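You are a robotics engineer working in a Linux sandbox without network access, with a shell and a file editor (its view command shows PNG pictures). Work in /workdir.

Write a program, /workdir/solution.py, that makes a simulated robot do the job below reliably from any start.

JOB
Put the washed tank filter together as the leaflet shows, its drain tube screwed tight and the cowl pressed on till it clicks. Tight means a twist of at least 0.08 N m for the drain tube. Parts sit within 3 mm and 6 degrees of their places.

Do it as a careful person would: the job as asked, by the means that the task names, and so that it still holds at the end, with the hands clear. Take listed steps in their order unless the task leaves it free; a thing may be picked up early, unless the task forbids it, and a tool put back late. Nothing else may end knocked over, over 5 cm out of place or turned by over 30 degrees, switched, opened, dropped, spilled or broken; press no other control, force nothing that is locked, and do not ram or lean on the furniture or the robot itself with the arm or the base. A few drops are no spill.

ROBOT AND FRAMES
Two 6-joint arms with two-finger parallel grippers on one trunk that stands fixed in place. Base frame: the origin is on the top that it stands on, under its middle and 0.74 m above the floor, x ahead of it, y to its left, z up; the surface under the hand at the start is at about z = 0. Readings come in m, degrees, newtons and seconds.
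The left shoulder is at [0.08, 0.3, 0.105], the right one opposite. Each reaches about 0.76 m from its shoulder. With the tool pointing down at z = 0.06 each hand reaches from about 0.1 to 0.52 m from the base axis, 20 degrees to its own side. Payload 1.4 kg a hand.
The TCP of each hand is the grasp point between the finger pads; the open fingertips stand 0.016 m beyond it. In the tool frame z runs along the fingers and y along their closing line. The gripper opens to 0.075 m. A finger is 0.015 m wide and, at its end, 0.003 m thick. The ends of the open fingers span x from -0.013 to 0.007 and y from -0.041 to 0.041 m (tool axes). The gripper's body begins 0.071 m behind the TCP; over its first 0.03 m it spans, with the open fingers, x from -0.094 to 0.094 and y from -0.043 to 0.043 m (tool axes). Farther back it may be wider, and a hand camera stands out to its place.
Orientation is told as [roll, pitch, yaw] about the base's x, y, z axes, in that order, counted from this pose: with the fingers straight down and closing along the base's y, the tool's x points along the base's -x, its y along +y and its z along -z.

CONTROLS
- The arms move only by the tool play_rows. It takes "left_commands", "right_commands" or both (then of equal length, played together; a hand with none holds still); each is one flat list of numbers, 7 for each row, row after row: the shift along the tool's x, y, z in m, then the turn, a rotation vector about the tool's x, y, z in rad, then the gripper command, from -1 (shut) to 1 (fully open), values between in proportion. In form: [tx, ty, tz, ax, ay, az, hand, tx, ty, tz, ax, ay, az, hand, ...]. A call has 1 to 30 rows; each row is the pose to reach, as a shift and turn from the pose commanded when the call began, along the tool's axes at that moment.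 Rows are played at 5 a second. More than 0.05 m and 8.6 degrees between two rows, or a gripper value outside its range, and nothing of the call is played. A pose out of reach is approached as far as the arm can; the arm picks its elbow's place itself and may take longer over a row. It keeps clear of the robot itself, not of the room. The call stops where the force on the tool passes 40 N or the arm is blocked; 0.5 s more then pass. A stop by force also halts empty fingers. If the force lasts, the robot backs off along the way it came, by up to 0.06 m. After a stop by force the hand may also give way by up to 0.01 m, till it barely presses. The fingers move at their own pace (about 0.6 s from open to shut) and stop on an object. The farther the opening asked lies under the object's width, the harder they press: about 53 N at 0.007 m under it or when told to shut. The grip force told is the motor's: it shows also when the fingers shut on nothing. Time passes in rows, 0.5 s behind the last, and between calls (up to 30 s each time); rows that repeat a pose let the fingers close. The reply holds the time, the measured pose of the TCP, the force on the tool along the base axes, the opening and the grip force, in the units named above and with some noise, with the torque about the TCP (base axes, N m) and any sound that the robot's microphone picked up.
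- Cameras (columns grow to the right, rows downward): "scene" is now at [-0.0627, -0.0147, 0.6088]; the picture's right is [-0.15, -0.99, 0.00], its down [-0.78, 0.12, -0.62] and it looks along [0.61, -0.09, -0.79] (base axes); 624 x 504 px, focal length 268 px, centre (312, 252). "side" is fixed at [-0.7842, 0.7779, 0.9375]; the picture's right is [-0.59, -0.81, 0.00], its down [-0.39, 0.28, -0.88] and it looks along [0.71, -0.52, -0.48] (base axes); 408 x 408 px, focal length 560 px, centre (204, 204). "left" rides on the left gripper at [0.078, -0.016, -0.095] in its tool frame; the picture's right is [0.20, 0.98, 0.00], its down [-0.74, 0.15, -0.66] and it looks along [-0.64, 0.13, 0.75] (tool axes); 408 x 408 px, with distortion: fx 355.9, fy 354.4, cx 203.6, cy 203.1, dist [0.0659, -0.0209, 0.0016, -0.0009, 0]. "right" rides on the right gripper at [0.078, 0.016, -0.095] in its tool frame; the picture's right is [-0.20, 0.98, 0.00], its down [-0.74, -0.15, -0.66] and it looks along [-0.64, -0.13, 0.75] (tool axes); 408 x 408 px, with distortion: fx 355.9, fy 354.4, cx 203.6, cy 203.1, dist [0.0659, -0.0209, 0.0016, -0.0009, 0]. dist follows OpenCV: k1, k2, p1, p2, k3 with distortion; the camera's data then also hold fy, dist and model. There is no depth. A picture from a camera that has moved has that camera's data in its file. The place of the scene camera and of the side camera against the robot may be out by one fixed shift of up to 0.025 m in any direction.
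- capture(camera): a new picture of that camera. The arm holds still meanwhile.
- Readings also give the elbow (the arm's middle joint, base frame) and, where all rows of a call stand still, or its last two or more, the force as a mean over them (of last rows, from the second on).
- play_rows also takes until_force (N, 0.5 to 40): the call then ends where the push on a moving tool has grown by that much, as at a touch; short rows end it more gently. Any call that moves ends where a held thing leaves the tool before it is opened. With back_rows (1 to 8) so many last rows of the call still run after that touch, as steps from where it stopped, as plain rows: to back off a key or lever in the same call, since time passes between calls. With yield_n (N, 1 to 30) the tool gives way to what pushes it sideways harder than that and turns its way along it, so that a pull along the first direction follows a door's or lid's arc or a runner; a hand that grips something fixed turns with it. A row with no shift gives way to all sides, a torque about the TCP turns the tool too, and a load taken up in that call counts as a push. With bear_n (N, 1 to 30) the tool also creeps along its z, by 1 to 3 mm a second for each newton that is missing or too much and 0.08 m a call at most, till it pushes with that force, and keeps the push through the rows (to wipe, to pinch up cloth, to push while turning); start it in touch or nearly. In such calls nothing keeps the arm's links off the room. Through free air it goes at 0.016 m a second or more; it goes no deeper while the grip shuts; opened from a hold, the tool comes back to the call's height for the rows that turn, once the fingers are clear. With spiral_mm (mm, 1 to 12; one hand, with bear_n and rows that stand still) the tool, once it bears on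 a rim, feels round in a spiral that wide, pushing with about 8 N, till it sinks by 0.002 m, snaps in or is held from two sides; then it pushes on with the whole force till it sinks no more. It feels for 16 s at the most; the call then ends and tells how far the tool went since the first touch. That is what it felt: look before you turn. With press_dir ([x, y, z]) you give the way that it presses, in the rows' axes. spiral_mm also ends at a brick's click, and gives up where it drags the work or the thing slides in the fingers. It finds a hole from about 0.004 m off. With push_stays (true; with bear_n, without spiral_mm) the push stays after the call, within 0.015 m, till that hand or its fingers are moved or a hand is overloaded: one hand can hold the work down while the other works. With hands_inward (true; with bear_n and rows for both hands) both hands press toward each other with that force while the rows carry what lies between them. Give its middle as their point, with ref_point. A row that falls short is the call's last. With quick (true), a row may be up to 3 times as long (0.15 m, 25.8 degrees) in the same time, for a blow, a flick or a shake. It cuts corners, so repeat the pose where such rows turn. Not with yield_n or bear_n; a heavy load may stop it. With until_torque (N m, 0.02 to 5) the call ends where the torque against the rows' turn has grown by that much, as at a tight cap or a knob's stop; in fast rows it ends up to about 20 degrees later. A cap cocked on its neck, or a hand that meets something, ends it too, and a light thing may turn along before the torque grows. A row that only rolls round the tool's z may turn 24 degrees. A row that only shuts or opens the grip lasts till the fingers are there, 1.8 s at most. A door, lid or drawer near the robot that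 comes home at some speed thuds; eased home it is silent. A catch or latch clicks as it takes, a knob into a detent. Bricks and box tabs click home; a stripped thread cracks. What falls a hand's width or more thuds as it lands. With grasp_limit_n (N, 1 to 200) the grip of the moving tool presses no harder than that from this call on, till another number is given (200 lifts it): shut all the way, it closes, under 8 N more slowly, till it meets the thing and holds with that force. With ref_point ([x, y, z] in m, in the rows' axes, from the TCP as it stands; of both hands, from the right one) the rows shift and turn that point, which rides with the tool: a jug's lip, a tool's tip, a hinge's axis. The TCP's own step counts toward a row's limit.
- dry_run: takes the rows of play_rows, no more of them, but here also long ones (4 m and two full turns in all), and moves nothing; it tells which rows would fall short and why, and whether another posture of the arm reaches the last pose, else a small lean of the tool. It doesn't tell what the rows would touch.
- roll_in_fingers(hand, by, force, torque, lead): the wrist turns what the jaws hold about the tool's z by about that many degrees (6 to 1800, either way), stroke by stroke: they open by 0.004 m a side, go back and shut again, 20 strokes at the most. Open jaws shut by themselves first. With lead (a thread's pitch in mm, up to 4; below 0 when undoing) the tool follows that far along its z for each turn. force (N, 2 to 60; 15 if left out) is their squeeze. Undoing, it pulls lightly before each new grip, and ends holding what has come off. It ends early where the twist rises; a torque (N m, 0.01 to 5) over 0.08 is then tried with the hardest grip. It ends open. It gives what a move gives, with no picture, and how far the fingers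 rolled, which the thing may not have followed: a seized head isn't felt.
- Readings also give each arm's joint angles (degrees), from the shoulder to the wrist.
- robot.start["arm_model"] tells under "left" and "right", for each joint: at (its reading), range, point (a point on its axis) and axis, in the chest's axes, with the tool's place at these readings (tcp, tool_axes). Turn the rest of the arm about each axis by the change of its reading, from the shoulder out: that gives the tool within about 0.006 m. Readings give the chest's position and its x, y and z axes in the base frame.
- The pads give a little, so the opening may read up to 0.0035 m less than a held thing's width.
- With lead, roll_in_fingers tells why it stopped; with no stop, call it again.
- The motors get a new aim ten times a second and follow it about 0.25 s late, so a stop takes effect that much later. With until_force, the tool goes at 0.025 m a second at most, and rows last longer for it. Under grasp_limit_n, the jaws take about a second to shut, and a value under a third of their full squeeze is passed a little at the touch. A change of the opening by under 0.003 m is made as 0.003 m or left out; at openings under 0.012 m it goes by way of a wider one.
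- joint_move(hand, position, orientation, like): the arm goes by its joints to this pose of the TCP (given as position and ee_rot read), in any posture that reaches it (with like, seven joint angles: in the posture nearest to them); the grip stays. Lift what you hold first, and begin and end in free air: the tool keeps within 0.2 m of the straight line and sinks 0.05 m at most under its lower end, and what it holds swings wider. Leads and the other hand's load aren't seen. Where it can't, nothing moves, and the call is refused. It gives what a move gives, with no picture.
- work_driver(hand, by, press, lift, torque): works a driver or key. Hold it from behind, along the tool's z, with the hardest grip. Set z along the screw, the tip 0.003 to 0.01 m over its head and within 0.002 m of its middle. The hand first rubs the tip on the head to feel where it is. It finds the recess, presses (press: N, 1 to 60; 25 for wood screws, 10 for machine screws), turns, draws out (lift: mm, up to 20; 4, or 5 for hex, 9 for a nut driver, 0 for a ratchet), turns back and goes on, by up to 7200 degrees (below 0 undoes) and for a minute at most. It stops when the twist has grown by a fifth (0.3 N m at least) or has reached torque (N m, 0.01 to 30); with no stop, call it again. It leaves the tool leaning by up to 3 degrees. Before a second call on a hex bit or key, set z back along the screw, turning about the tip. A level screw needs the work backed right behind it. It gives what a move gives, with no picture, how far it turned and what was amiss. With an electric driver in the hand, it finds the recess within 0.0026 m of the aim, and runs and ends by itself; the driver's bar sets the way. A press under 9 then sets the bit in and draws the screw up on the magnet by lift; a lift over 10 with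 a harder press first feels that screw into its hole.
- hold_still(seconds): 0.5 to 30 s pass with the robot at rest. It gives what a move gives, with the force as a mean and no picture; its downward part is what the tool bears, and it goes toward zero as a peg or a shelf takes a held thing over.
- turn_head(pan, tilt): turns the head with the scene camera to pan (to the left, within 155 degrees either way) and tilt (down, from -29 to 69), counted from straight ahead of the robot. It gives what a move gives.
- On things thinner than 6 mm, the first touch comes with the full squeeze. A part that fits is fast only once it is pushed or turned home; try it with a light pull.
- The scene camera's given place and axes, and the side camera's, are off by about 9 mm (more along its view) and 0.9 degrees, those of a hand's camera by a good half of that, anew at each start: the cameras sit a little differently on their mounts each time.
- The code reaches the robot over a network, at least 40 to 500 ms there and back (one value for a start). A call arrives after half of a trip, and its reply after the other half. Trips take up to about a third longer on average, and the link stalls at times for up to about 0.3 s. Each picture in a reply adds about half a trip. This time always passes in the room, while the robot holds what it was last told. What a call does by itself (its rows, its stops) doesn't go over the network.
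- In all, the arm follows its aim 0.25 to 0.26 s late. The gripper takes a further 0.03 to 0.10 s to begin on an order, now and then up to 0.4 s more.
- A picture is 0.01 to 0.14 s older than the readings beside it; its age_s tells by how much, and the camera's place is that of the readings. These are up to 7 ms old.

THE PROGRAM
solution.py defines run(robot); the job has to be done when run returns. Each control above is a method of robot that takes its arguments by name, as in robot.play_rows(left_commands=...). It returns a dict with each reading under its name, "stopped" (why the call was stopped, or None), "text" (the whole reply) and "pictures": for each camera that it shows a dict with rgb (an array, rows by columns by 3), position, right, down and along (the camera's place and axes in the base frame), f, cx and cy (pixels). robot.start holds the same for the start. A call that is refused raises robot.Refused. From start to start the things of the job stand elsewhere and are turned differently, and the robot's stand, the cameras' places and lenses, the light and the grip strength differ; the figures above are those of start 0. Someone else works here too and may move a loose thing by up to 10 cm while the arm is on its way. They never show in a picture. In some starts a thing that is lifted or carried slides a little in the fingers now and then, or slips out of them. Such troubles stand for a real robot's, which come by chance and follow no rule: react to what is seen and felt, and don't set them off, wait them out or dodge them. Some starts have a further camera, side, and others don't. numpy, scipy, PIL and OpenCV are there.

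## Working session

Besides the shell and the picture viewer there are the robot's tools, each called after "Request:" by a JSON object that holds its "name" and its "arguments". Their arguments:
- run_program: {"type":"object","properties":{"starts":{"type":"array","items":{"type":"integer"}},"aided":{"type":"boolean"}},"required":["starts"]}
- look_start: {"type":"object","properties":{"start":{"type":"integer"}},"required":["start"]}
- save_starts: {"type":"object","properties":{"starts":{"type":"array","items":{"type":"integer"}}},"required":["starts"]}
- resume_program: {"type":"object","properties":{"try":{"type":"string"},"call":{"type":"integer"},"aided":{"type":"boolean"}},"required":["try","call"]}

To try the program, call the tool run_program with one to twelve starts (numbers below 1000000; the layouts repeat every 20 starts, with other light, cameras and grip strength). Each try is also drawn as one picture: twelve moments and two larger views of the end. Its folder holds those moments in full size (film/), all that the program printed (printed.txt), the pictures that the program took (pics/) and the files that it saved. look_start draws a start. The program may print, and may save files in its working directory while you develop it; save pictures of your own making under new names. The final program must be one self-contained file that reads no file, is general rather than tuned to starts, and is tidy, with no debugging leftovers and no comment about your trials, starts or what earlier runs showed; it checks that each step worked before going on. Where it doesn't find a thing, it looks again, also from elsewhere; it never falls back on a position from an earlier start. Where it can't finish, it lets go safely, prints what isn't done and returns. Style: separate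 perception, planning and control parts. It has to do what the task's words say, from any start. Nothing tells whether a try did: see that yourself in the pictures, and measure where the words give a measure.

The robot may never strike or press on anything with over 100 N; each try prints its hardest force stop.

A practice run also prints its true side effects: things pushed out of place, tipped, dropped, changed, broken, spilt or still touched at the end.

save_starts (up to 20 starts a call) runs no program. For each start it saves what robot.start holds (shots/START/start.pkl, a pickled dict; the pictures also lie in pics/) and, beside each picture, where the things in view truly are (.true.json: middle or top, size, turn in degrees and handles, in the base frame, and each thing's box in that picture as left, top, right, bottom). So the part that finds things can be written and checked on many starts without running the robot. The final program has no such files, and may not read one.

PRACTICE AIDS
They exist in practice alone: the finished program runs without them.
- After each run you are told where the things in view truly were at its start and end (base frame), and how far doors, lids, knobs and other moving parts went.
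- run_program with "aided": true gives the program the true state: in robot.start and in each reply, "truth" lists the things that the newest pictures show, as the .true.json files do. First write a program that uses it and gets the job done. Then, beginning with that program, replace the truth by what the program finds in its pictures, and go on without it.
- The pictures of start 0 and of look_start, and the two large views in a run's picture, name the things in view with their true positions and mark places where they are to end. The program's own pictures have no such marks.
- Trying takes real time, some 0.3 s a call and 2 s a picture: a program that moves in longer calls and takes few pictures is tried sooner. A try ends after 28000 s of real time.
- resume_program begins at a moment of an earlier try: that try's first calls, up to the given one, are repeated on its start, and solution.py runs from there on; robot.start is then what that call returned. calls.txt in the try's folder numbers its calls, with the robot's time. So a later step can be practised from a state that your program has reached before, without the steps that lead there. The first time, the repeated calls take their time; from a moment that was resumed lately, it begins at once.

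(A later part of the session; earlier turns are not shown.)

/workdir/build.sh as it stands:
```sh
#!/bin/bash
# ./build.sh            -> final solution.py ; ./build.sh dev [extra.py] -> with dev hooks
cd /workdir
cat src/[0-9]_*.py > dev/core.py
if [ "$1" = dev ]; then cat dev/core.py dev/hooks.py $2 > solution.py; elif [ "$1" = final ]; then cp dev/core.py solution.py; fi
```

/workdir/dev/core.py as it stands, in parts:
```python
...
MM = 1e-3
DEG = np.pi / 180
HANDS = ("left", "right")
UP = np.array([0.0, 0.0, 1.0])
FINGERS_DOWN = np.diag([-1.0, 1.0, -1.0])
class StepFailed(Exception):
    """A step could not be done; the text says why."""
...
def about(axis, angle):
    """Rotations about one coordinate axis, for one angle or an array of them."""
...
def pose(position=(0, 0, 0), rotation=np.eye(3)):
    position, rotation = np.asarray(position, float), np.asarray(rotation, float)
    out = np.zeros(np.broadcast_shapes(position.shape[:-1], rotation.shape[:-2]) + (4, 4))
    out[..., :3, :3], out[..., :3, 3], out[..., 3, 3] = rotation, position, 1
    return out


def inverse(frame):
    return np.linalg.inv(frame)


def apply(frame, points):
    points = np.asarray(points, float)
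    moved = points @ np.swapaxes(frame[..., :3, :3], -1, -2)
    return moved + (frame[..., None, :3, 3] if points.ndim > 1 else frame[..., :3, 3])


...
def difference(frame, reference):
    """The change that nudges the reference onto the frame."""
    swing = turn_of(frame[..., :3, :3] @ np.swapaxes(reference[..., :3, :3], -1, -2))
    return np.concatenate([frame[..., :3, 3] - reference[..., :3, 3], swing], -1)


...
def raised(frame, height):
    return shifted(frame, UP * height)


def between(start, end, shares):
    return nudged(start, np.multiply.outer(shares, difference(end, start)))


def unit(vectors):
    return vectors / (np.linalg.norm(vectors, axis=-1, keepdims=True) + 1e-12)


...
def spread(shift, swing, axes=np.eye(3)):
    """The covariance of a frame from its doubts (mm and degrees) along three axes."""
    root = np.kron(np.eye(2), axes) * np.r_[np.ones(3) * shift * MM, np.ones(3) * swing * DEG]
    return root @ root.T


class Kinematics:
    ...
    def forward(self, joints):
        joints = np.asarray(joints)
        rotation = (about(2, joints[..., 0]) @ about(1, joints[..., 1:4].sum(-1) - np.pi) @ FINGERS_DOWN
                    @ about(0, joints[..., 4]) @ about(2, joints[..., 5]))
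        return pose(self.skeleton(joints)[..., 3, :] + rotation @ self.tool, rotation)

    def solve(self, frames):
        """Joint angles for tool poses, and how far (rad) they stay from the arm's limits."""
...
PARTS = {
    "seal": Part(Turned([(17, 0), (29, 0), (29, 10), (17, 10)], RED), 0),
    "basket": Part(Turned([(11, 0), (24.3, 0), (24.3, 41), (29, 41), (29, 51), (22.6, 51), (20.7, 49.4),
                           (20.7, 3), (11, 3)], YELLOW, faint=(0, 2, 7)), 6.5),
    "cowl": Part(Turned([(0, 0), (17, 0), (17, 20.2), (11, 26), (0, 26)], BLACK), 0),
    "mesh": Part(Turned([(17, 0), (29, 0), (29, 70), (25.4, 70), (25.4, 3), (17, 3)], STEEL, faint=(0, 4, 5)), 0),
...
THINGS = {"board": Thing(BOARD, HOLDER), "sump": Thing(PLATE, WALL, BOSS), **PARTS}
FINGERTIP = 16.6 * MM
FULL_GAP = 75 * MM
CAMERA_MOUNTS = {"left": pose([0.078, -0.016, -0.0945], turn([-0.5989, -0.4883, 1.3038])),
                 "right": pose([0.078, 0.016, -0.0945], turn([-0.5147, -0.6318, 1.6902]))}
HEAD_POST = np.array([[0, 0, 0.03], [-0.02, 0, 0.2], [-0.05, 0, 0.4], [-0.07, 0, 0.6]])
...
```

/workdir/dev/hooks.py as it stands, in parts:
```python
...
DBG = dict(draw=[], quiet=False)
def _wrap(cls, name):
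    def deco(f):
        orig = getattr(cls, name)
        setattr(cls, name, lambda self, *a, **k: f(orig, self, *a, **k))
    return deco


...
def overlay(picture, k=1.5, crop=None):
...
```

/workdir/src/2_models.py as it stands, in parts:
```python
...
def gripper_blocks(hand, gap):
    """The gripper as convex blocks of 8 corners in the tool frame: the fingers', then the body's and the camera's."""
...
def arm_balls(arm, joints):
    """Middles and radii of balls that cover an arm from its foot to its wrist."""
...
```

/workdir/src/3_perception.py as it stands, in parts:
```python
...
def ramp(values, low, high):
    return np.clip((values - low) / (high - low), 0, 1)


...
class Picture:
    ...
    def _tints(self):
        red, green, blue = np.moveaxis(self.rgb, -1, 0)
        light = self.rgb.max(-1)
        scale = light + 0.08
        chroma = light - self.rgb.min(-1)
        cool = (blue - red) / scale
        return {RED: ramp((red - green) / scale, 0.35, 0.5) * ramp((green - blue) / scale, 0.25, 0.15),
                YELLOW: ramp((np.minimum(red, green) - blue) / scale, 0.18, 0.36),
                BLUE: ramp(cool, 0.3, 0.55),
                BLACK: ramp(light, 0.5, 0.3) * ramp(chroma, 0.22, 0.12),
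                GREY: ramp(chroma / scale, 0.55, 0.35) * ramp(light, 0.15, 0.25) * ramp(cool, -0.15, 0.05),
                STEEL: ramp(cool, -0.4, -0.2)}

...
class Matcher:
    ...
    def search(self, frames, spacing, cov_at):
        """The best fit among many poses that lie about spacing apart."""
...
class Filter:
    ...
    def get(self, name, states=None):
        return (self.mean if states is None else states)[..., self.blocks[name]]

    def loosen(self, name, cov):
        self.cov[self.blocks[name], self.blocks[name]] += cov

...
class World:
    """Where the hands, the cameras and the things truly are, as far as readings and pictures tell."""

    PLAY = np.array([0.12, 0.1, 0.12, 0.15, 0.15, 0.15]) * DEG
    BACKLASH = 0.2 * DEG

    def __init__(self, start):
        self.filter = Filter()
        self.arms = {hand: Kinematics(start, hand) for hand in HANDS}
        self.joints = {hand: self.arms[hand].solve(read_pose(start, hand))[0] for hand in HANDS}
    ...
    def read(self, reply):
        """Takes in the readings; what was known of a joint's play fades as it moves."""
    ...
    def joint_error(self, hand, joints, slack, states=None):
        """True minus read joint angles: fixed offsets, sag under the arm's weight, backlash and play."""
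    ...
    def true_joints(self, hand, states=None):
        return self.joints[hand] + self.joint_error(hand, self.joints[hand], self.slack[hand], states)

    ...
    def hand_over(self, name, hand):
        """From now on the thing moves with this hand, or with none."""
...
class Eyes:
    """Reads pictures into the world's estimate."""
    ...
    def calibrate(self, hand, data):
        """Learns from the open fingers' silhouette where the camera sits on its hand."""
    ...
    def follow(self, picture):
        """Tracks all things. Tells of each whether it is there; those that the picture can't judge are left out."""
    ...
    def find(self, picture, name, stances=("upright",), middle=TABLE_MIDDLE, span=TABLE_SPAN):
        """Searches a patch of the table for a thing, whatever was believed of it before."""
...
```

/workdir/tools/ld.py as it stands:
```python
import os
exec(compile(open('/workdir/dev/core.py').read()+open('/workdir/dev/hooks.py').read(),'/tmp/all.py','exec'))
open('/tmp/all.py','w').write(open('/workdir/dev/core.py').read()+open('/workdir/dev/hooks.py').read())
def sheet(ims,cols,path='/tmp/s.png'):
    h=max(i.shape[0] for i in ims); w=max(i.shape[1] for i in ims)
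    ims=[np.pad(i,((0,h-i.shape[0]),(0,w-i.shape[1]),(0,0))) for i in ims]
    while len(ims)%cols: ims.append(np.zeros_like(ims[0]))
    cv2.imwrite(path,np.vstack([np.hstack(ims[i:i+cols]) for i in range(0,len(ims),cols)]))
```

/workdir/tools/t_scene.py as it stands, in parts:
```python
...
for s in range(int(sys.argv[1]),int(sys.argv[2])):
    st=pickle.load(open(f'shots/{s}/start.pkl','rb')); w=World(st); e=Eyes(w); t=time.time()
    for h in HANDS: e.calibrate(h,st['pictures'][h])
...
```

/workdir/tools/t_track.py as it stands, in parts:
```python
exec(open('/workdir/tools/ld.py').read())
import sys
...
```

View /tmp/s2.png

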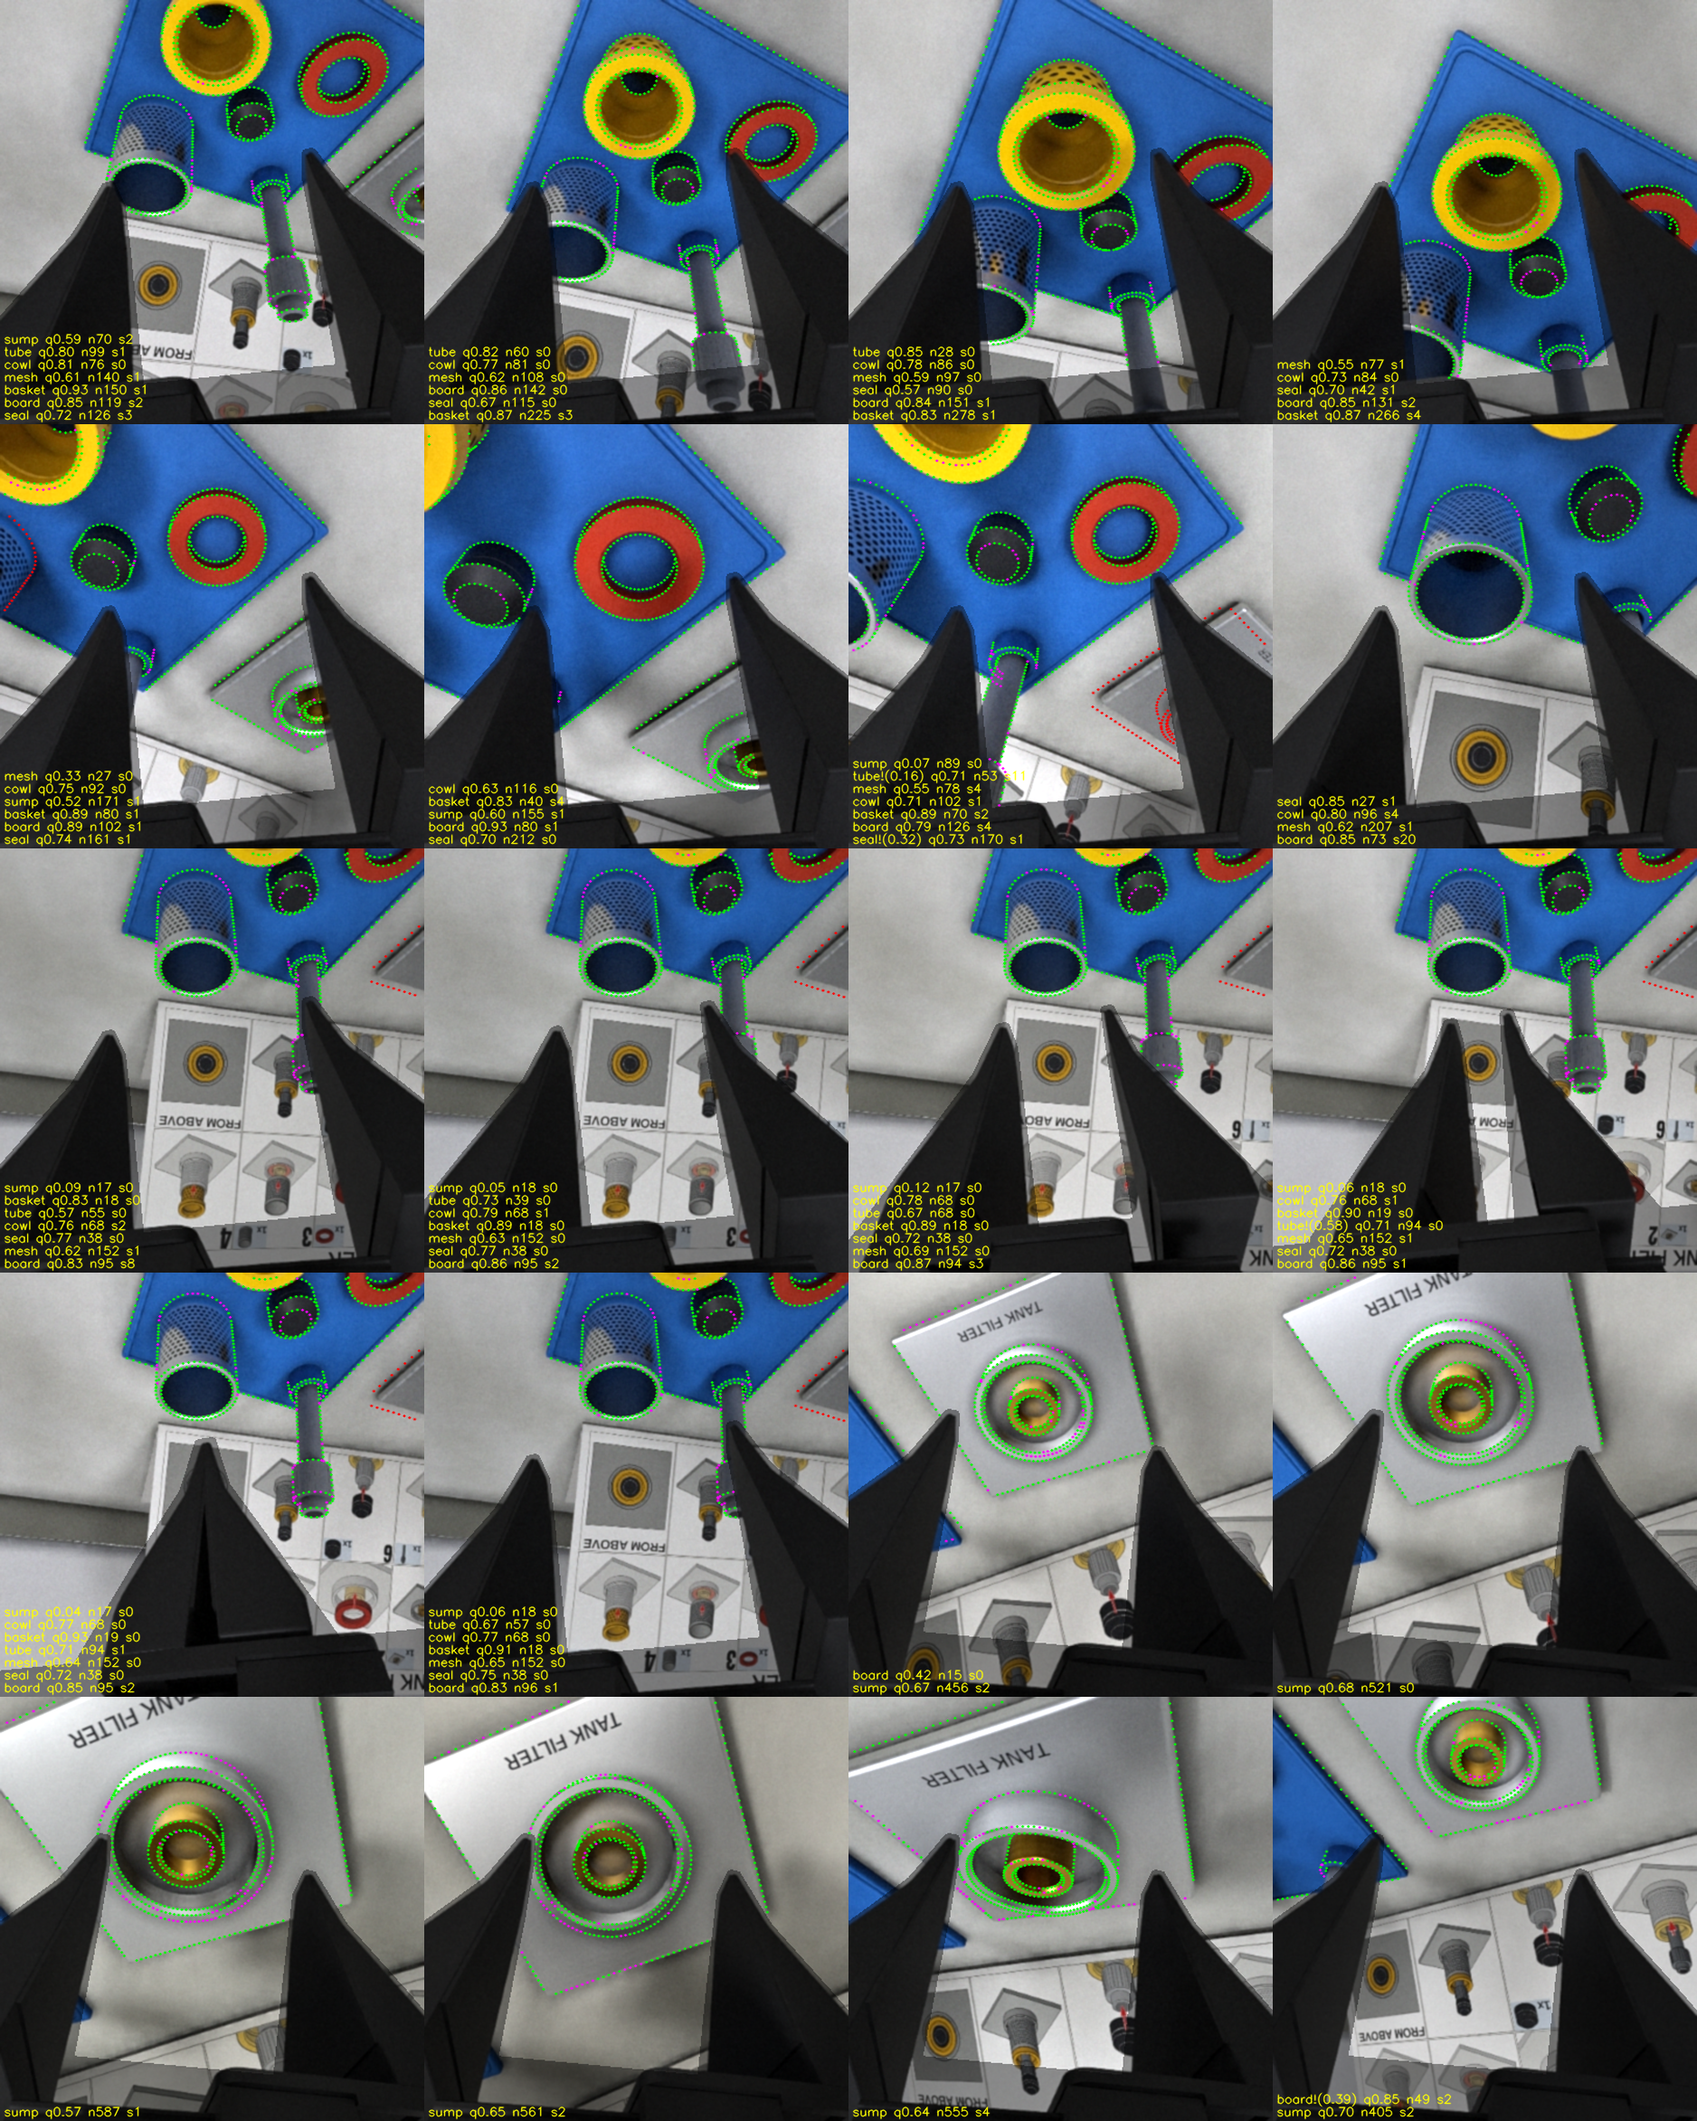

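```bash
cd /workdir; python - <<'E'
s=open('src/3_perception.py').read()
s=s.replace("RED: ramp((red - green) / scale, 0.35, 0.5) * ramp((green - blue) / scale, 0.25, 0.15)","RED: ramp((red - green) / (light + 0.02), 0.25, 0.45) * ramp((green - blue) / scale, 0.25, 0.15)")
open('src/3_perception.py','w').write(s)
E
cat > src/4_planning.py <<'E'


# ======================================================================================
# Planning (all poses and joint angles are true ones, not readings)
# ======================================================================================

def block_skin(blocks, spacing):
    """Points on the faces of blocks."""
    points = []
    for corners in blocks.reshape(-1, 2, 2, 2, 3):
        counts = [int(np.linalg.norm(np.diff(corners, axis=k), axis=-1).max() / spacing) + 2 for k in range(3)]
        shares = [np.linspace([1, 0], [0, 1], count) for count in counts]
        inner = np.zeros(counts, bool)
        inner[1:-1, 1:-1, 1:-1] = True
        points.append(np.einsum("ia,jb,kc,abcx->ijkx", *shares, corners)[~inner])
    return np.concatenate(points)


class Room:
    """How far one arm, with its fingers at some gap and a part in them, stays from everything else."""

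    PLENTY = 60 * MM
    TRAVEL_CLEARANCE = 20 * MM

    def __init__(self, world, hand, gap, load=None):
        self.arm = world.arms[hand]
        fingers, body = gripper_blocks(hand, gap)
        self.points = np.concatenate([block_skin(fingers, 14 * MM), block_skin(body, 22 * MM)])
        if load:
            self.points = np.concatenate([self.points, apply(load[1], PARTS[load[0]].skin)])
        self.things = {name: world.frame(name) for name, holder in world.holders.items()
                       if not holder and not (load and name == load[0])}
        other = HANDS[1 - HANDS.index(hand)]
        middles, radii = arm_balls(world.arms[other], world.true_joints(other))
        blocks = apply(world.tool(other), np.concatenate(gripper_blocks(other, world.gaps[other])))
        post = np.concatenate([np.linspace(low, high, 4, endpoint=False) for low, high in zip(HEAD_POST, HEAD_POST[1:])])
        self.balls = np.concatenate([middles, blocks.mean(1), post])
        self.radii = np.r_[radii, np.linalg.norm(np.ptp(blocks, axis=1), axis=1) / 2, 0.06, np.full(len(post) - 1, 0.035)]
        self.back = max(world.frame(name)[0, 3] + depth for name, depth in (("board", 0.125), ("sump", 0.115)))
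        for name in self.things.keys() & PARTS.keys():
            self.back = max(self.back, apply(self.things[name], PARTS[name].skin)[:, 0].max() + 10 * MM)

    def clearance(self, joints, ignore=(), floor=0.0):
        """The least distance at each posture. Heights over the table and board count floor more."""
        flat = joints.reshape(-1, 6)
        batches = np.array_split(flat, len(flat) // 300 + 1)
        return np.concatenate([self._clearance(batch, ignore, floor) for batch in batches]).reshape(joints.shape[:-1])

    def _clearance(self, joints, ignore, floor):
        own, own_radii = arm_balls(self.arm, joints)
        points = np.concatenate([apply(self.arm.forward(joints), self.points), own[:, 4:]], 1)
        radii = np.r_[np.zeros(len(self.points)), own_radii[4:]]
        x, y, z = np.moveaxis(points, -1, 0)
        behind = 0.94 * (self.back + 0.35 * z - x) + 30 * MM
        beside = np.maximum(0.42 - np.abs(y), z - 0.1)
        free = np.minimum(np.minimum(z + floor, np.minimum(behind, beside)) - radii, self.PLENTY + radii)
        for name, frame in self.things.items():
            if name in ignore:
                continue
            reach = (0.15 if name in ("board", "tube") else 0.1) + self.PLENTY
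            near = (x - frame[0, 3]) ** 2 + (y - frame[1, 3]) ** 2 + (z - frame[2, 3]) ** 2 < (reach + radii) ** 2
            local = apply(inverse(frame), points[near])
            for shape in THINGS[name].shapes:
                distance = shape.distance(local) - radii[near.nonzero()[1]] + floor * isinstance(shape, Slab)
                free[near] = np.minimum(free[near], distance)
        coarse = np.r_[0:len(self.points):7, len(self.points):points.shape[1]]
        robot = np.linalg.norm(points[:, coarse, None] - self.balls, axis=-1) - self.radii - radii[coarse, None]
        itself = np.linalg.norm(points[:, :len(self.points):7, None] - own[:, None, :6], axis=-1) - own_radii[:6]
        return np.minimum.reduce([free.min(1), robot.min((1, 2)), itself.min((1, 2)) + 10 * MM])

    def route(self, start, goal):
        """Postures to pass through, on straight lines between joint angles, ending with the goal."""
        rng = np.random.default_rng(0)
        ends = self.clearance(np.array([start, goal]))
        options = [[goal]]
        for count, scatter in ((1, 0.15), (1, 0.3), (2, 0.2), (2, 0.4)):
            for _ in range(60):
                shares = np.sort(rng.random(count))[:, None]
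                vias = start + shares * (goal - start) + rng.normal([0, -0.6, -0.3, 0, 0, 0], 1, (count, 6)) * scatter
                if self.arm.margin(vias).min() > 4 * DEG:
                    options.append([*vias, goal])
        paths = [self._sampled([start, *option]) for option in options]
        spots = [self.arm.forward(path)[:, :3, 3] for path in paths]
        runs = [np.r_[0, np.cumsum(np.linalg.norm(np.diff(spot, axis=0), axis=1))] for spot in spots]
        order = np.argsort([run[-1] + 0.002 * len(run) + 0.03 * len(option) for run, option in zip(runs, options)])
        for wanted in (self.TRAVEL_CLEARANCE, self.TRAVEL_CLEARANCE / 2):
            for i in order:
                need = np.minimum(wanted, np.minimum(ends[0] + 0.1 * runs[i], ends[1] + 0.1 * (runs[i][-1] - runs[i])) - MM)
                if all((self.clearance(paths[i][k::3]) >= need[k::3]).all() for k in (1, 0, 2)):
                    return options[i]
        raise StepFailed("there is no clear way for the arm")

    @staticmethod
    def _sampled(postures):
        legs = [np.linspace(a, b, int(np.abs(b - a).max() / (2 * DEG)) + 2) for a, b in zip(postures, postures[1:])]
        return np.concatenate(legs)

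    def appraise(self, frames, ignore=(), floor=0.0, enough=12 * MM):
        """For rows of tool poses (options, stations): a cost for each option, infinite if it can't be done."""
        joints, margin = self.arm.solve(frames)
        margin, cost = margin.min(-1), np.full(len(frames), np.inf)
        fit = (margin > 4 * DEG) & (np.abs(np.diff(joints, axis=1)).max((1, 2), initial=0) < 60 * DEG)
        if fit.any():
            free = self.clearance(joints[fit], ignore, floor).min(-1)
            wrist = (joints[fit, 0, 4] / (45 * DEG)) ** 2 + (joints[fit, 0, 5] / (90 * DEG)) ** 2
            cramped = 8 * ramp(free, enough, 0) ** 2 + 2 * ramp(margin[fit], 14 * DEG, 4 * DEG) ** 2
            cost[fit] = np.where(free > 1.5 * MM, wrist + cramped, np.inf)
        return cost


Hold = namedtuple("Hold", "height width force tilts")

# Where the fingertips take each part (mm over its bottom), its width there, the grip, and the tool's
# angles to the part's axis, the best first.
HOLDS = {
    "seal": [Hold(4, 58, 6, (15, 5, 25, 35, 45))],
    "mesh": [Hold(32, 58, 20, (12, 2, 22, 32, 45, 60)), Hold(48, 58, 20, (12, 22, 32, 45, 60))],
    "basket": [Hold(43.5, 58, 20, (12, 2, 22, 32, 45, 55))],
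    "tube": [Hold(101, 30, 35, (22, 12, 32, 45, 60))],
    "cowl": [Hold(6, 34, 30, (15, 5, 25, 35, 45))],
}
SIDE_HOLDS = {
    "seal": [],
    "mesh": [Hold(45, 58, 20, (60, 70, 50, 80))],
    "basket": [Hold(46, 58, 20, (60, 70, 50, 80))],
    "tube": [Hold(110, 30, 35, (60, 70, 50, 80, 90, 100, 110)), Hold(86, 20, 35, (70, 60, 80, 90, 100, 110))],
    "cowl": [Hold(10, 34, 30, (60, 70, 50, 80))],
}
Grasp = namedtuple("Grasp", "hand tool width force opening")

SPINS = pose(rotation=about(2, np.arange(0, 360, 8) * DEG))
APPROACH = 55 * MM
LIFT = 35 * MM
HOVER = 22 * MM


def backed(frames, distance):
    return frames @ pose([0, 0, -distance])


def holding_pose(hold, tilt, beyond):
    """The tool in the part's frame, with the fingertips some way beyond the part's axis."""
    return backed(pose([0, 0, hold.height * MM], about(1, -tilt * DEG) @ FINGERS_DOWN), FINGERTIP - beyond)


def seating_costs(world, hand, name, in_hand, gap, seat, depth):
    """For each spin of the part about its seat: the cost of lowering it there and leaving it."""
    lifts = pose(np.outer([0, depth / 2, depth + HOVER], UP))
    tools = (seat @ SPINS)[:, None] @ lifts @ inverse(in_hand)
    tools = np.concatenate([tools, backed(tools[:, :1], APPROACH)], 1)
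    room = Room(world, hand, gap)
    room.things = {other: frame for other, frame in room.things.items()
                   if other != name and np.linalg.norm(frame[:2, 3] - seat[:2, 3]) > 20 * MM}
    return room.appraise(tools, enough=25 * MM)


def plan_grasp(world, name, seat, depth, avoid=()):
    """The hand and hold with which a part can be picked where it is and also set on its seat."""
    frame, options = world.frame(name), []
    upright = frame[2, 2] > 0.7
    for hand in HANDS:
        far = np.linalg.norm(world.arms[hand].base[:2] - seat[:2, 3])
        for rank, hold in enumerate((HOLDS if upright else SIDE_HOLDS)[name]):
            opening = min(FULL_GAP, (hold.width + 18) * MM)
            room = Room(world, hand, opening)
            for place, tilt in enumerate(hold.tilts):
                tool = holding_pose(hold, tilt, 0 if upright else 7 * MM)
                at = frame @ SPINS @ tool
                stations = np.stack([at, backed(at, APPROACH / 2), backed(at, APPROACH), raised(at, LIFT)], 1)
                picking = room.appraise(stations, ignore=[name], floor=9 * MM)
                picking += [4 * sum(h == hand and np.linalg.norm(difference(one, tried)) < 0.3 for h, tried in avoid)
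                            for one in at]
                if np.isfinite(picking.min()):
                    seating = seating_costs(world, hand, name, inverse(tool), opening, seat, depth).min()
                    cost = picking.min() + seating + 0.35 * place + 1.5 * rank + 4 * far
                    options.append((cost, Grasp(hand, SPINS[picking.argmin()] @ tool, hold.width * MM, hold.force, opening)))
    cost, grasp = min(options, key=lambda option: option[0], default=(np.inf, None))
    if not np.isfinite(cost):
        raise StepFailed(f"no hand can take the {name} where it is and bring it to its place")
    return grasp


def plan_view(world, hand, spot, distance, bearing=0.0):
    """A tool pose from which the hand's camera has a spot above its fingers, seen from about this bearing."""
    arm, mount = world.arms[hand], CAMERA_MOUNTS[hand]
    ahead = np.arctan2(*(spot - arm.base)[1::-1])
    swings, tilts, ranges = (grid.ravel() for grid in np.meshgrid(np.arange(-90, 91, 15) * DEG, np.arange(-20, 41, 10) * DEG,
                                                                  [0.8, 1, 1.2, 1.5]))
    rotations = about(2, ahead + swings) @ about(1, -tilts) @ FINGERS_DOWN
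    sight = apply(mount, np.outer(ranges * distance, unit(np.array([0, -0.22, 1]))))
    tools = pose(spot - np.einsum("nij,nj->ni", rotations, sight), rotations)
    cost = Room(world, hand, world.gaps[hand]).appraise(tools[:, None], enough=Room.PLENTY)
    cost += 3 * (swings - bearing) ** 2 + 4 * (tilts + 0.1) ** 2 + 8 * (ranges - 1) ** 2
    if not np.isfinite(cost.min()):
        raise StepFailed("the hand's camera can't be brought there")
    return tools[cost.argmin()]


def parking_pose(world, hand):
    """Drawn back on the arm's own side, clear of the work and of the scene camera's view."""
    base = world.arms[hand].base
    heading = about(2, np.sign(base[1]) * 12 * DEG)
    return pose(base * [1, 1, 0] + heading @ [0.2, 0, 0.19], heading @ about(1, -25 * DEG) @ FINGERS_DOWN)
E
cat > src/5_control.py <<'E'


# ======================================================================================
# Control
# ======================================================================================

class Arm:
    """Moves one soft arm so that its tool truly gets where it should."""

    ROW_SHIFT, ROW_TURN = 28 * MM, 7 * DEG

    def __init__(self, robot, world, hand):
        self.robot, self.world, self.hand = robot, world, hand
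        self.kinematics = world.arms[hand]
        self.aim = world.joints[hand].copy()
        self.grip = 1.0
        self.reply = robot.start

    @property
    def tool(self):
        return self.world.tool(self.hand)

    @property
    def gap(self):
        return self.world.gaps[self.hand]

    def _take(self, reply):
        self.reply = reply
        self.world.read(reply)
        return reply

    def _play(self, aims, grips=None, **options):
        """Plays commanded postures as rows. True if the call ran to its end."""
        lag = self.aim - self.world.joints[self.hand]
        grips = [self.grip] * len(aims) if grips is None else grips
        steps = inverse(self.kinematics.forward(self.aim)) @ self.kinematics.forward(np.array(aims))
        rows = np.c_[difference(steps, np.eye(4)), grips]
        reply = self._take(self.robot.play_rows(**{self.hand + "_commands": rows.ravel().tolist()}, **options))
        self.aim, self.grip = np.array(aims[-1]), grips[-1]
        if reply["stopped"] or "bear_n" in options:
            self.aim = self.world.joints[self.hand] + lag
        return not reply["stopped"]

    def _aims(self, postures):
        """The commands that bring the arm to true postures, by what is known of its errors and its lag."""
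        world, hand = self.world, self.hand
        lag = self.aim - world.joints[hand]
        turning = np.diff([world.true_joints(hand)[0], *(posture[0] for posture in postures)])
        slack, aims = world.slack[hand], []
        for posture, change in zip(postures, turning):
            slack = np.clip(slack + change / (0.02 * DEG), -1, 1)
            reading = posture - world.joint_error(hand, posture, slack)
            aims.append(posture - world.joint_error(hand, reading, slack) + lag)
        return aims

    def _follow(self, postures, **options):
        aims = self._aims(postures)
        return all(self._play(aims[i:i + 30], **options) for i in range(0, len(aims), 30))

    def _posture(self, goal):
        joints, margin = self.kinematics.solve(goal)
        if np.min(margin) < -3 * DEG:
            raise StepFailed("a pose is out of the arm's reach")
        return joints

    def travel(self, goal):
        """Goes to a pose by a clear way."""
        world, held = self.world, self.world.held(self.hand)
        room = Room(world, self.hand, self.gap, held and (held, world.local(held)))
        for posture in room.route(world.true_joints(self.hand), self._posture(goal)):
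            start = world.true_joints(self.hand)
            frames = self.kinematics.forward(np.linspace(start, posture, 21))
            pace = np.abs(np.linalg.norm(difference(frames[1:], frames[:-1]).reshape(-1, 2, 3), axis=-1))
            count = int(20 * (pace / [self.ROW_SHIFT, self.ROW_TURN]).max()) + 2
            shares = np.r_[np.arange(count - 1) + 0.6, count - 1] / (count - 1)
            if not self._follow(start + np.outer(shares, posture - start)):
                return False
        return True

    def move(self, goal, step=8 * MM, **options):
        """Goes straight to a pose. False if something stopped the tool."""
        change = difference(goal, self.tool)
        count = int(max(np.linalg.norm(change[:3]) / step, np.linalg.norm(change[3:]) / (4 * DEG))) + 1
        return self._follow(self._posture(between(self.tool, goal, np.arange(1, count + 1) / count)), **options)

    def settle(self, goal, point=(0, 0, FINGERTIP), across=0.35 * MM, along=1.0 * MM):
        """Nudges the tool against its joints' friction until a point that rides with it is in place."""
        for _ in range(10):
            miss = apply(goal, point) - apply(self.tool, point)
            swing = np.linalg.norm(difference(goal, self.tool)[3:])
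            if np.hypot(*miss[:2]) < across and abs(miss[2]) < along and swing < 1.2 * DEG:
                return True
            self.move(goal)
        return False

    def open(self, gap):
        self._play([self.aim] * 2, [2 * min(gap, FULL_GAP) / FULL_GAP - 1] * 2)

    def shut(self, force):
        self._play([self.aim] * 3, [-1.0] * 3, grasp_limit_n=force)
E
cat > src/6_job.py <<'E'


# ======================================================================================
# The job
# ======================================================================================

class Job:
    def __init__(self, robot):
        self.robot = robot
        self.world = World(robot.start)
        self.eyes = Eyes(self.world)
        self.arms = {hand: Arm(robot, self.world, hand) for hand in HANDS}
        self.sighted = set()
        self.picture = None

    def look(self, camera):
        data = self.robot.capture(camera=camera)["pictures"][camera]
        self.picture = self.eyes.open(camera, data)
        return self.eyes.follow(self.picture)

    def take_stock(self):
        world, start = self.world, self.robot.start
        for hand in HANDS:
            self.eyes.calibrate(hand, start["pictures"][hand])
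        picture = self.eyes.open("scene", start["pictures"]["scene"])
        for name in THINGS:
            if name in PARTS:
                self.eyes.find(picture, name, ("upright", "lying") if name == "tube" else ("upright",),
                               world.frame("board")[:2, 3], (0.12, 0.12))
            else:
                self.eyes.find(picture, name)
        for hand in HANDS:
            self.park(hand)

    def park(self, hand):
        goal = parking_pose(self.world, hand)
        if np.linalg.norm(difference(goal, self.arms[hand].tool)[:3]) > 40 * MM:
            self.arms[hand].travel(goal)

    def use(self, hand):
        """Clears the other arm away; the first time, the hand finds its bearings from a safe height."""
        self.park(HANDS[1 - HANDS.index(hand)])
        if hand not in self.sighted:
            self.sighted.add(hand)
            for name in ("sump", "board") if hand == "left" else ("board", "sump"):
                self.arms[hand].travel(plan_view(self.world, hand, self.world.frame(name)[:3, 3] + 0.02 * UP, 0.27))
                self.look(hand)
        return self.arms[hand]

    def seat(self, name):
        """Where a part ends, and how far over that it first meets what is already there."""
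        world = self.world
        sump = world.frame("sump")
        if name == "seal":
            return sump @ pose([0, 0, 0.024]), 4 * MM
        if name == "mesh":
            return sump @ pose([0, 0, 0.020]), 8 * MM
        if name == "basket":
            return world.frame("mesh") @ pose([0, 0, 0.029]), 41 * MM
        if name == "tube":
            return sump @ pose([0, 0, 0.022]), 78 * MM
        return world.frame("tube") @ pose([0, 0, 0.127]), 11 * MM

    def pick(self, name):
        world = self.world
        grasp = plan_grasp(world, name, *self.seat(name))
        arm = self.use(grasp.hand)
        arm.open(grasp.opening)
        arm.travel(backed(world.frame(name) @ grasp.tool, APPROACH))
        self.look(arm.hand)
        arm.move(backed(world.frame(name) @ grasp.tool, 14 * MM))
        self.look(arm.hand)
        arm.move(world.frame(name) @ grasp.tool, step=4 * MM)
        arm.settle(world.frame(name) @ grasp.tool, across=0.8 * MM)
        self.look(arm.hand)
        arm.shut(grasp.force)
        world.hand_over(name, arm.hand)
        world.filter.loosen(name, spread([1, 1, 1], [1, 1, 1]))
        self.look(arm.hand)
        arm.move(raised(arm.tool, LIFT))
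        world.filter.loosen(name, spread([1, 0.3, 1], [0.5, 2, 0.5]))
        self.look(arm.hand)
        return arm, grasp

    def put(self, name, arm, grasp):
        world = self.world
        seat, depth = self.seat(name)
        spin = SPINS[seating_costs(world, arm.hand, name, world.local(name), grasp.opening, seat, depth).argmin()]

        def goal(height):
            return self.seat(name)[0] @ pose([0, 0, height]) @ spin @ inverse(world.local(name))

        arm.travel(goal(depth + HOVER))
        self.look(arm.hand)
        arm.move(goal(depth + 4 * MM), step=5 * MM)
        self.look(arm.hand)
        arm.settle(goal(depth + 3 * MM), world.local(name)[:3, 3], along=1.5 * MM)
        self.look(arm.hand)
        arm.settle(goal(depth + 2 * MM), world.local(name)[:3, 3], along=1.5 * MM)
        arm.move(goal(-2 * MM), step=3 * MM, until_force=6)
        world.filter.loosen(name, spread([1, 0.3, 1], [0.5, 2, 0.5]))
        self.look(arm.hand)
        world.hand_over(name, None)
        arm.open(grasp.opening)
        world.filter.loosen(name, spread([1, 1, 6], [2, 2, 0]))
        arm.move(backed(arm.tool, APPROACH))
        self.look(arm.hand)


def run(robot):
    job = Job(robot)
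    job.take_stock()
    for name in ("seal", "mesh", "basket"):
        job.put(name, *job.pick(name))
    job.park("left")
    job.park("right")
E
cat >> dev/hooks.py <<'E'


def fmt(frame, ref=None):
    f = frame if ref is None else inverse(ref) @ frame
    return '%s axis %s' % (f[:3, 3] * 1e3, f[:2, 2] / DEG if f[2, 2] > .7 else f[:3, 2])


LOG = dict(calls=[], looks=0, n=0)


class Spy:
    def __init__(s, robot): s._r = robot; s.start = robot.start; s.Refused = robot.Refused
    def __getattr__(s, name):
        def call(**k):
            r = getattr(s._r, name)(**k); LOG['n'] += 1
            LOG['calls'].append((name, k, {a: b for a, b in r.items() if a != 'pictures'}))
            if name == 'capture': LOG['pic'] = r['pictures'][k['camera']]
            elif r.get('stopped') or name not in ('play_rows',) or 'bear_n' in k or re.search('sound|click|thud|crack', r['text'], re.I):
                print('   #%d %s %s ->' % (LOG['n'], name, {a: b for a, b in k.items() if 'commands' not in a}), r.get('stopped'), '|', ' / '.join(l for l in r['text'].split('\n') if not re.match(r'(left|right)_|clock|chest|head', l))[:600])
            return r
        return call


@_wrap(Job, '__init__')
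def _(orig, self, robot):
    LOG['job'] = self; orig(self, Spy(robot))


@_wrap(Job, 'look')
def _(orig, self, camera):
    w = self.world; a = w.tool(camera) if camera in HANDS else None; DBG['draw'] = []; before = copy.deepcopy(w)
    out = orig(self, camera); LOG['looks'] += 1
    im, tx = overlay(self.picture, 1.5 if camera in HANDS else 1.2); cv2.imwrite('v%03d_%s.jpg' % (LOG['n'], camera), im, [1, 92])
    pickle.dump((before, camera, LOG['pic']), open('w%03d.pkl' % LOG['n'], 'wb'))
    print('  #%d look %s corr %s: %s' % (LOG['n'], camera, None if a is None else difference(w.tool(camera), a)[:3] * 1e3, tx))
    for n in PARTS:
        if n in w.holders and 'sump' in w.holders and (w.holders[n] or np.linalg.norm(w.frame(n)[:2, 3] - w.frame('sump')[:2, 3]) < .03) and (n in out or w.holders[n]):
            print('       %s on sump %s' % (n, fmt(w.frame(n), w.frame('sump'))), ('in hand ' + fmt(w.local(n))) if w.holders[n] else '')
    return out


@_wrap(Arm, '_play')
def _(orig, self, aims, grips=None, **k):
    q0, a0 = self.world.joints[self.hand].copy(), self.aim.copy()
    out = orig(self, aims, grips, **k)
    LOG.setdefault('plays', []).append(dict(hand=self.hand, q0=q0, a0=a0, aims=np.array(aims), q1=self.world.joints[self.hand].copy(), ok=out, k=k, held=self.world.held(self.hand), n=LOG['n']))
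    return out


def _trace(name):
    @_wrap(Arm, name)
    def _(orig, self, *a, **k):
        LOG['depth'] = LOG.get('depth', 0) + 1; n0 = LOG['n']
        try: out = orig(self, *a, **k)
        finally: LOG['depth'] -= 1
        if not LOG['depth']:
            r, h = self.reply, self.hand; g = a[0] if a and np.shape(a[0]) == (4, 4) else None
            print('  #%d %s %s(%d) -> %s' % (LOG['n'], h, name, LOG['n'] - n0, out), 'at', self.tool[:3, 3] * 1e3, '' if g is None else 'miss %s' % (difference(self.tool, g) * np.r_[[1e3] * 3, [1 / DEG] * 3]),
                  'F', r[h + '_ft_force'], 'gap %.1f' % (self.gap * 1e3), r[h + '_grip_force'])
        return out


for _n in ('travel', 'move', 'settle', 'open', 'shut'): _trace(_n)
_plan_grasp = plan_grasp


def plan_grasp(world, name, *a, **k):
    t = time.time(); g = _plan_grasp(world, name, *a, **k); T = world.frame(name) @ g.tool
    print('GRASP', name, g.hand, 'tilt %.0f' % (np.arccos(-g.tool[2, 2]) / DEG), 'h %.0f' % (apply(g.tool, [0, 0, FINGERTIP])[2] * 1e3), 'q', world.arms[g.hand].solve(T)[0] / DEG, '%.1fs' % (time.time() - t))
    return g


_run = run


def run(robot):
    try: _run(robot)
    finally:
        pickle.dump({k: v for k, v in LOG.items() if k in ('calls', 'plays')}, open('log.pkl', 'wb'))
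E
./build.sh dev; cat > tools/t_plan.py <<'E'
exec(open('/workdir/tools/ld.py').read())
import sys
def stock(s):
    f=f'/tmp/world{s}.pkl'
    if os.path.exists(f): return pickle.load(open(f,'rb'))
    st=pickle.load(open(f'shots/{s}/start.pkl','rb')); w=World(st); e=Eyes(w)
    p=e.open('scene',st['pictures']['scene'])
    for n in THINGS:
        if n in PARTS: e.find(p,n,('upright','lying') if n=='tube' else ('upright',),w.frame('board')[:2,3],(.12,.12))
        else: e.find(p,n)
    pickle.dump(w,open(f,'wb')); return w
for s in map(int,sys.argv[1:]):
    w=stock(s); print('==',s,'sump',w.frame('sump')[:2,3],'board',w.frame('board')[:2,3])
    for h in HANDS: w.joints[h]=w.arms[h].solve(parking_pose(w,h))[0]
    j=Job.__new__(Job); j.world=w
    for n in ('seal','mesh','basket','tube','cowl'):
        seat,d=j.seat(n)
        try: plan_grasp(w,n,seat,d)
        except StepFailed as e: print('FAIL',e)
        w.place(n,seat,spread(1,1))
print(w.arms['left'].solve(parking_pose(w,'left'))[0]/DEG, w.arms['left'].limits/DEG)
E
python tools/t_plan.py 5 1 14 16
```

```text
== 5 sump [0.3  0.13] board [ 0.3  -0.08]
GRASP seal left tilt 15 h 4 q [-60.18  20.65 101.74  42.63   0.97   3.7 ] 0.5s
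GRASP mesh left tilt 22 h 32 q [-56.09  45.51  57.23  55.18   0.02  -0.11] 0.7s
GRASP basket left tilt 22 h 44 q [-66.6   32.2   76.65  49.13  -0.98  -2.41] 0.3s
GRASP tube left tilt 22 h 101 q [-46.72  23.29  76.83  57.78   0.25   1.28] 0.2s
GRASP cowl left tilt 25 h 6 q [-57.33  25.4   96.41  33.2   -0.56  -1.2 ] 0.3s
== 1 sump [0.15 0.18] board [ 0.16 -0.04]
GRASP seal left tilt 15 h 4 q [-81.05   9.61 115.39  58.43  14.59 103.39] 0.5s
GRASP mesh left tilt 12 h 32 q [-68.48  29.86  81.54  56.53   0.69   3.45] 0.8s
GRASP basket left tilt 12 h 44 q [-82.6   25.89  84.84  57.27  -0.58  -2.53] 0.4s
GRASP tube right tilt 90 h 110 q [ 85.57  20.6  102.04  45.32  11.56 -31.07] 0.2s
GRASP cowl right tilt 35 h 6 q [ 69.44 -15.91 145.34  15.61  -1.46  -2.1 ] 0.3s
== 14 sump [0.26 0.24] board [0.26 0.03]
GRASP seal left tilt 15 h 4 q [-56.29  -2.57 128.98  38.6   -0.09  -0.27] 0.5s
GRASP mesh left tilt 12 h 32 q [-54.77  31.41  79.14  57.35   0.23   1.21] 0.8s
GRASP basket left tilt 12 h 44 q [-65.93  16.49  97.81  53.69  -0.39  -1.89] 0.4s
GRASP tube left tilt 32 h 101 q [-39.4   -8.1  115.5   40.62   0.33   0.5 ] 0.2s
GRASP cowl left tilt 35 h 6 q [-52.79  -4.62 136.37  13.29   1.85   2.63] 0.3s
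== 16 sump [0.32 0.15] board [ 0.33 -0.04]
GRASP seal left tilt 15 h 4 q [-52.07  18.82 104.23  41.96  -1.06  -3.92] 0.5s
GRASP mesh left tilt 22 h 32 q [-51.99  43.79  60.16  54.08  -1.5   -3.7 ] 0.7s
GRASP basket left tilt 12 h 44 q [-61.14  38.73  64.79  64.49   0.53   2.81] 0.4s
GRASP tube right tilt 90 h 110 q [28.65 36.89 76.3  58.11 -1.03 58.86] 0.3s
GRASP cowl left tilt 25 h 6 q [-51.35  24.23  98.09  32.72  -1.42  -3.03] 0.3s
[ 11.98 -26.76 110.66  71.1   -0.01  -0.01] [[-173.  148.]
 [ -88.  118.]
 [   2.  175.]
 [ -88.   88.]
 [ -88.   88.]
 [-118.  118.]]
```

Request:
{"name": "run_program", "arguments": {"starts": [5]}}

```text
start 5: the program crashed; ended at 13 s after 4 calls; force stops 0; side effects: none; picture: runs/008_start5/film.png
truly, at the start (base frame, m): sump seal middle [0.273, -0.03, 0.013], turned 90.0 degrees; mesh filter middle [0.375, -0.132, 0.043], turned 90.0 degrees; crumb basket middle [0.273, -0.132, 0.034], turned 90.0 degrees; drain tube middle [0.383, -0.018, 0.077], turned 90.0 degrees; tube cowl middle [0.325, -0.075, 0.021], turned 90.0 degrees; filter sump middle [0.325, 0.13, 0.014], turned -90.0 degrees; blue filter board middle [0.325, -0.08, 0.014], turned -90.0 degrees; leaflet middle [0.573, 0.089, 0.133], turned -83.0 degrees; amber water glass middle [0.348, -0.584, 0.041], turned 90.0 degrees; wash jet middle [0.326, 0.6, 0.023], turned 90.0 degrees; wash jet middle [0.264, 0.6, 0.023], turned 90.0 degrees; blue jet board middle [0.295, 0.63, 0.01], turned -90.0 degrees; wash jet middle [0.202, 0.6, 0.023], turned 90.0 degrees; wash jet middle [0.326, 0.66, 0.023], turned 90.0 degrees; green water glass middle [0.152, -0.584, 0.044], turned 90.0 degrees; drive jet middle [0.264, 0.66, 0.023],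 turned 90.0 degrees
truly, at the end (base frame, m): 
  #1 left travel(1) -> True at [255.94 340.92 189.4 ] miss [ 0.32 -0.47 -0.6  -0.01  0.51 -0.26] F [2.5, -0.7, 3.1] gap 74.9 0.0
  #2 right travel(1) -> True at [ 255.94 -340.62  190.1 ] miss [0.31 1.17 0.1  0.02 0.1  0.4 ] F [2.0, 0.5, -0.9] gap 74.9 0.1
GRASP seal left tilt 15 h 4 q [-60.18  20.65 101.74  42.63   0.97   3.7 ] 0.5s
  #3 left travel(1) -> True at [234.96 167.81 153.5 ] miss [ 0.94  0.59  1.61 -0.57 -0.82  0.46] F [0.5, 0.6, 1.5] gap 74.9 0.0
Traceback (most recent call last):
  File "solution.py", line 1521, in run
    try: _run(robot)
         ~~~~^^^^^^^
  File "solution.py", line 1376, in run
    job.put(name, *job.pick(name))
                   ~~~~~~~~^^^^^^
  File "solution.py", line 1329, in pick
    arm = self.use(grasp.hand)
  File "solution.py", line 1309, in use
    self.look(hand)
    ~~~~~~~~~^^^^^^
  File "solution.py", line 1390, in <lambda>
    setattr(cls, name, lambda self, *a, **k: f(orig, self, *a, **k))
                                             ~^^^^^^^^^^^^^^^^^^^^^
  File "solution.py", line 1478, in _
    pickle.dump((before, camera, LOG['pic']), open('w%03d.pkl' % LOG['n'], 'wb'))
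    ~~~~~~~~~~~^^^^^^^^^^^^^^^^^^^^^^^^^^^^^^^^^^^^^^^^^^^^^^^^^^^^^^^^^^^^^^^^^^
_pickle.PicklingError: Can't pickle <class '<run_path>.World'>: import of module '<run_path>' failed
```

```bash
cd /workdir; wc -l src/*; python - <<'E'
s=open('dev/hooks.py').read()
s=s.replace("before = copy.deepcopy(w)","before = freeze(w)")
s=s.replace("LOG = dict(calls","""def freeze(w):
    d = copy.deepcopy(vars(w)); d['filter'] = vars(d['filter']); d['arms'] = {h: vars(a) for h, a in d['arms'].items()}
    return d


def thaw(d):
    def make(cls, v): o = cls.__new__(cls); o.__dict__.update(v); return o
    d = copy.deepcopy(d); d['filter'] = make(Filter, d['filter']); d['arms'] = {h: make(Kinematics, a) for h, a in d['arms'].items()}
    return make(World, d)


LOG = dict(calls""")
open('dev/hooks.py','w').write(s)
E
./build.sh dev
```

```text
  177 src/1_geometry.py
  221 src/2_models.py
  561 src/3_perception.py
  203 src/4_planning.py
  100 src/5_control.py
  116 src/6_job.py
 1378 total
```

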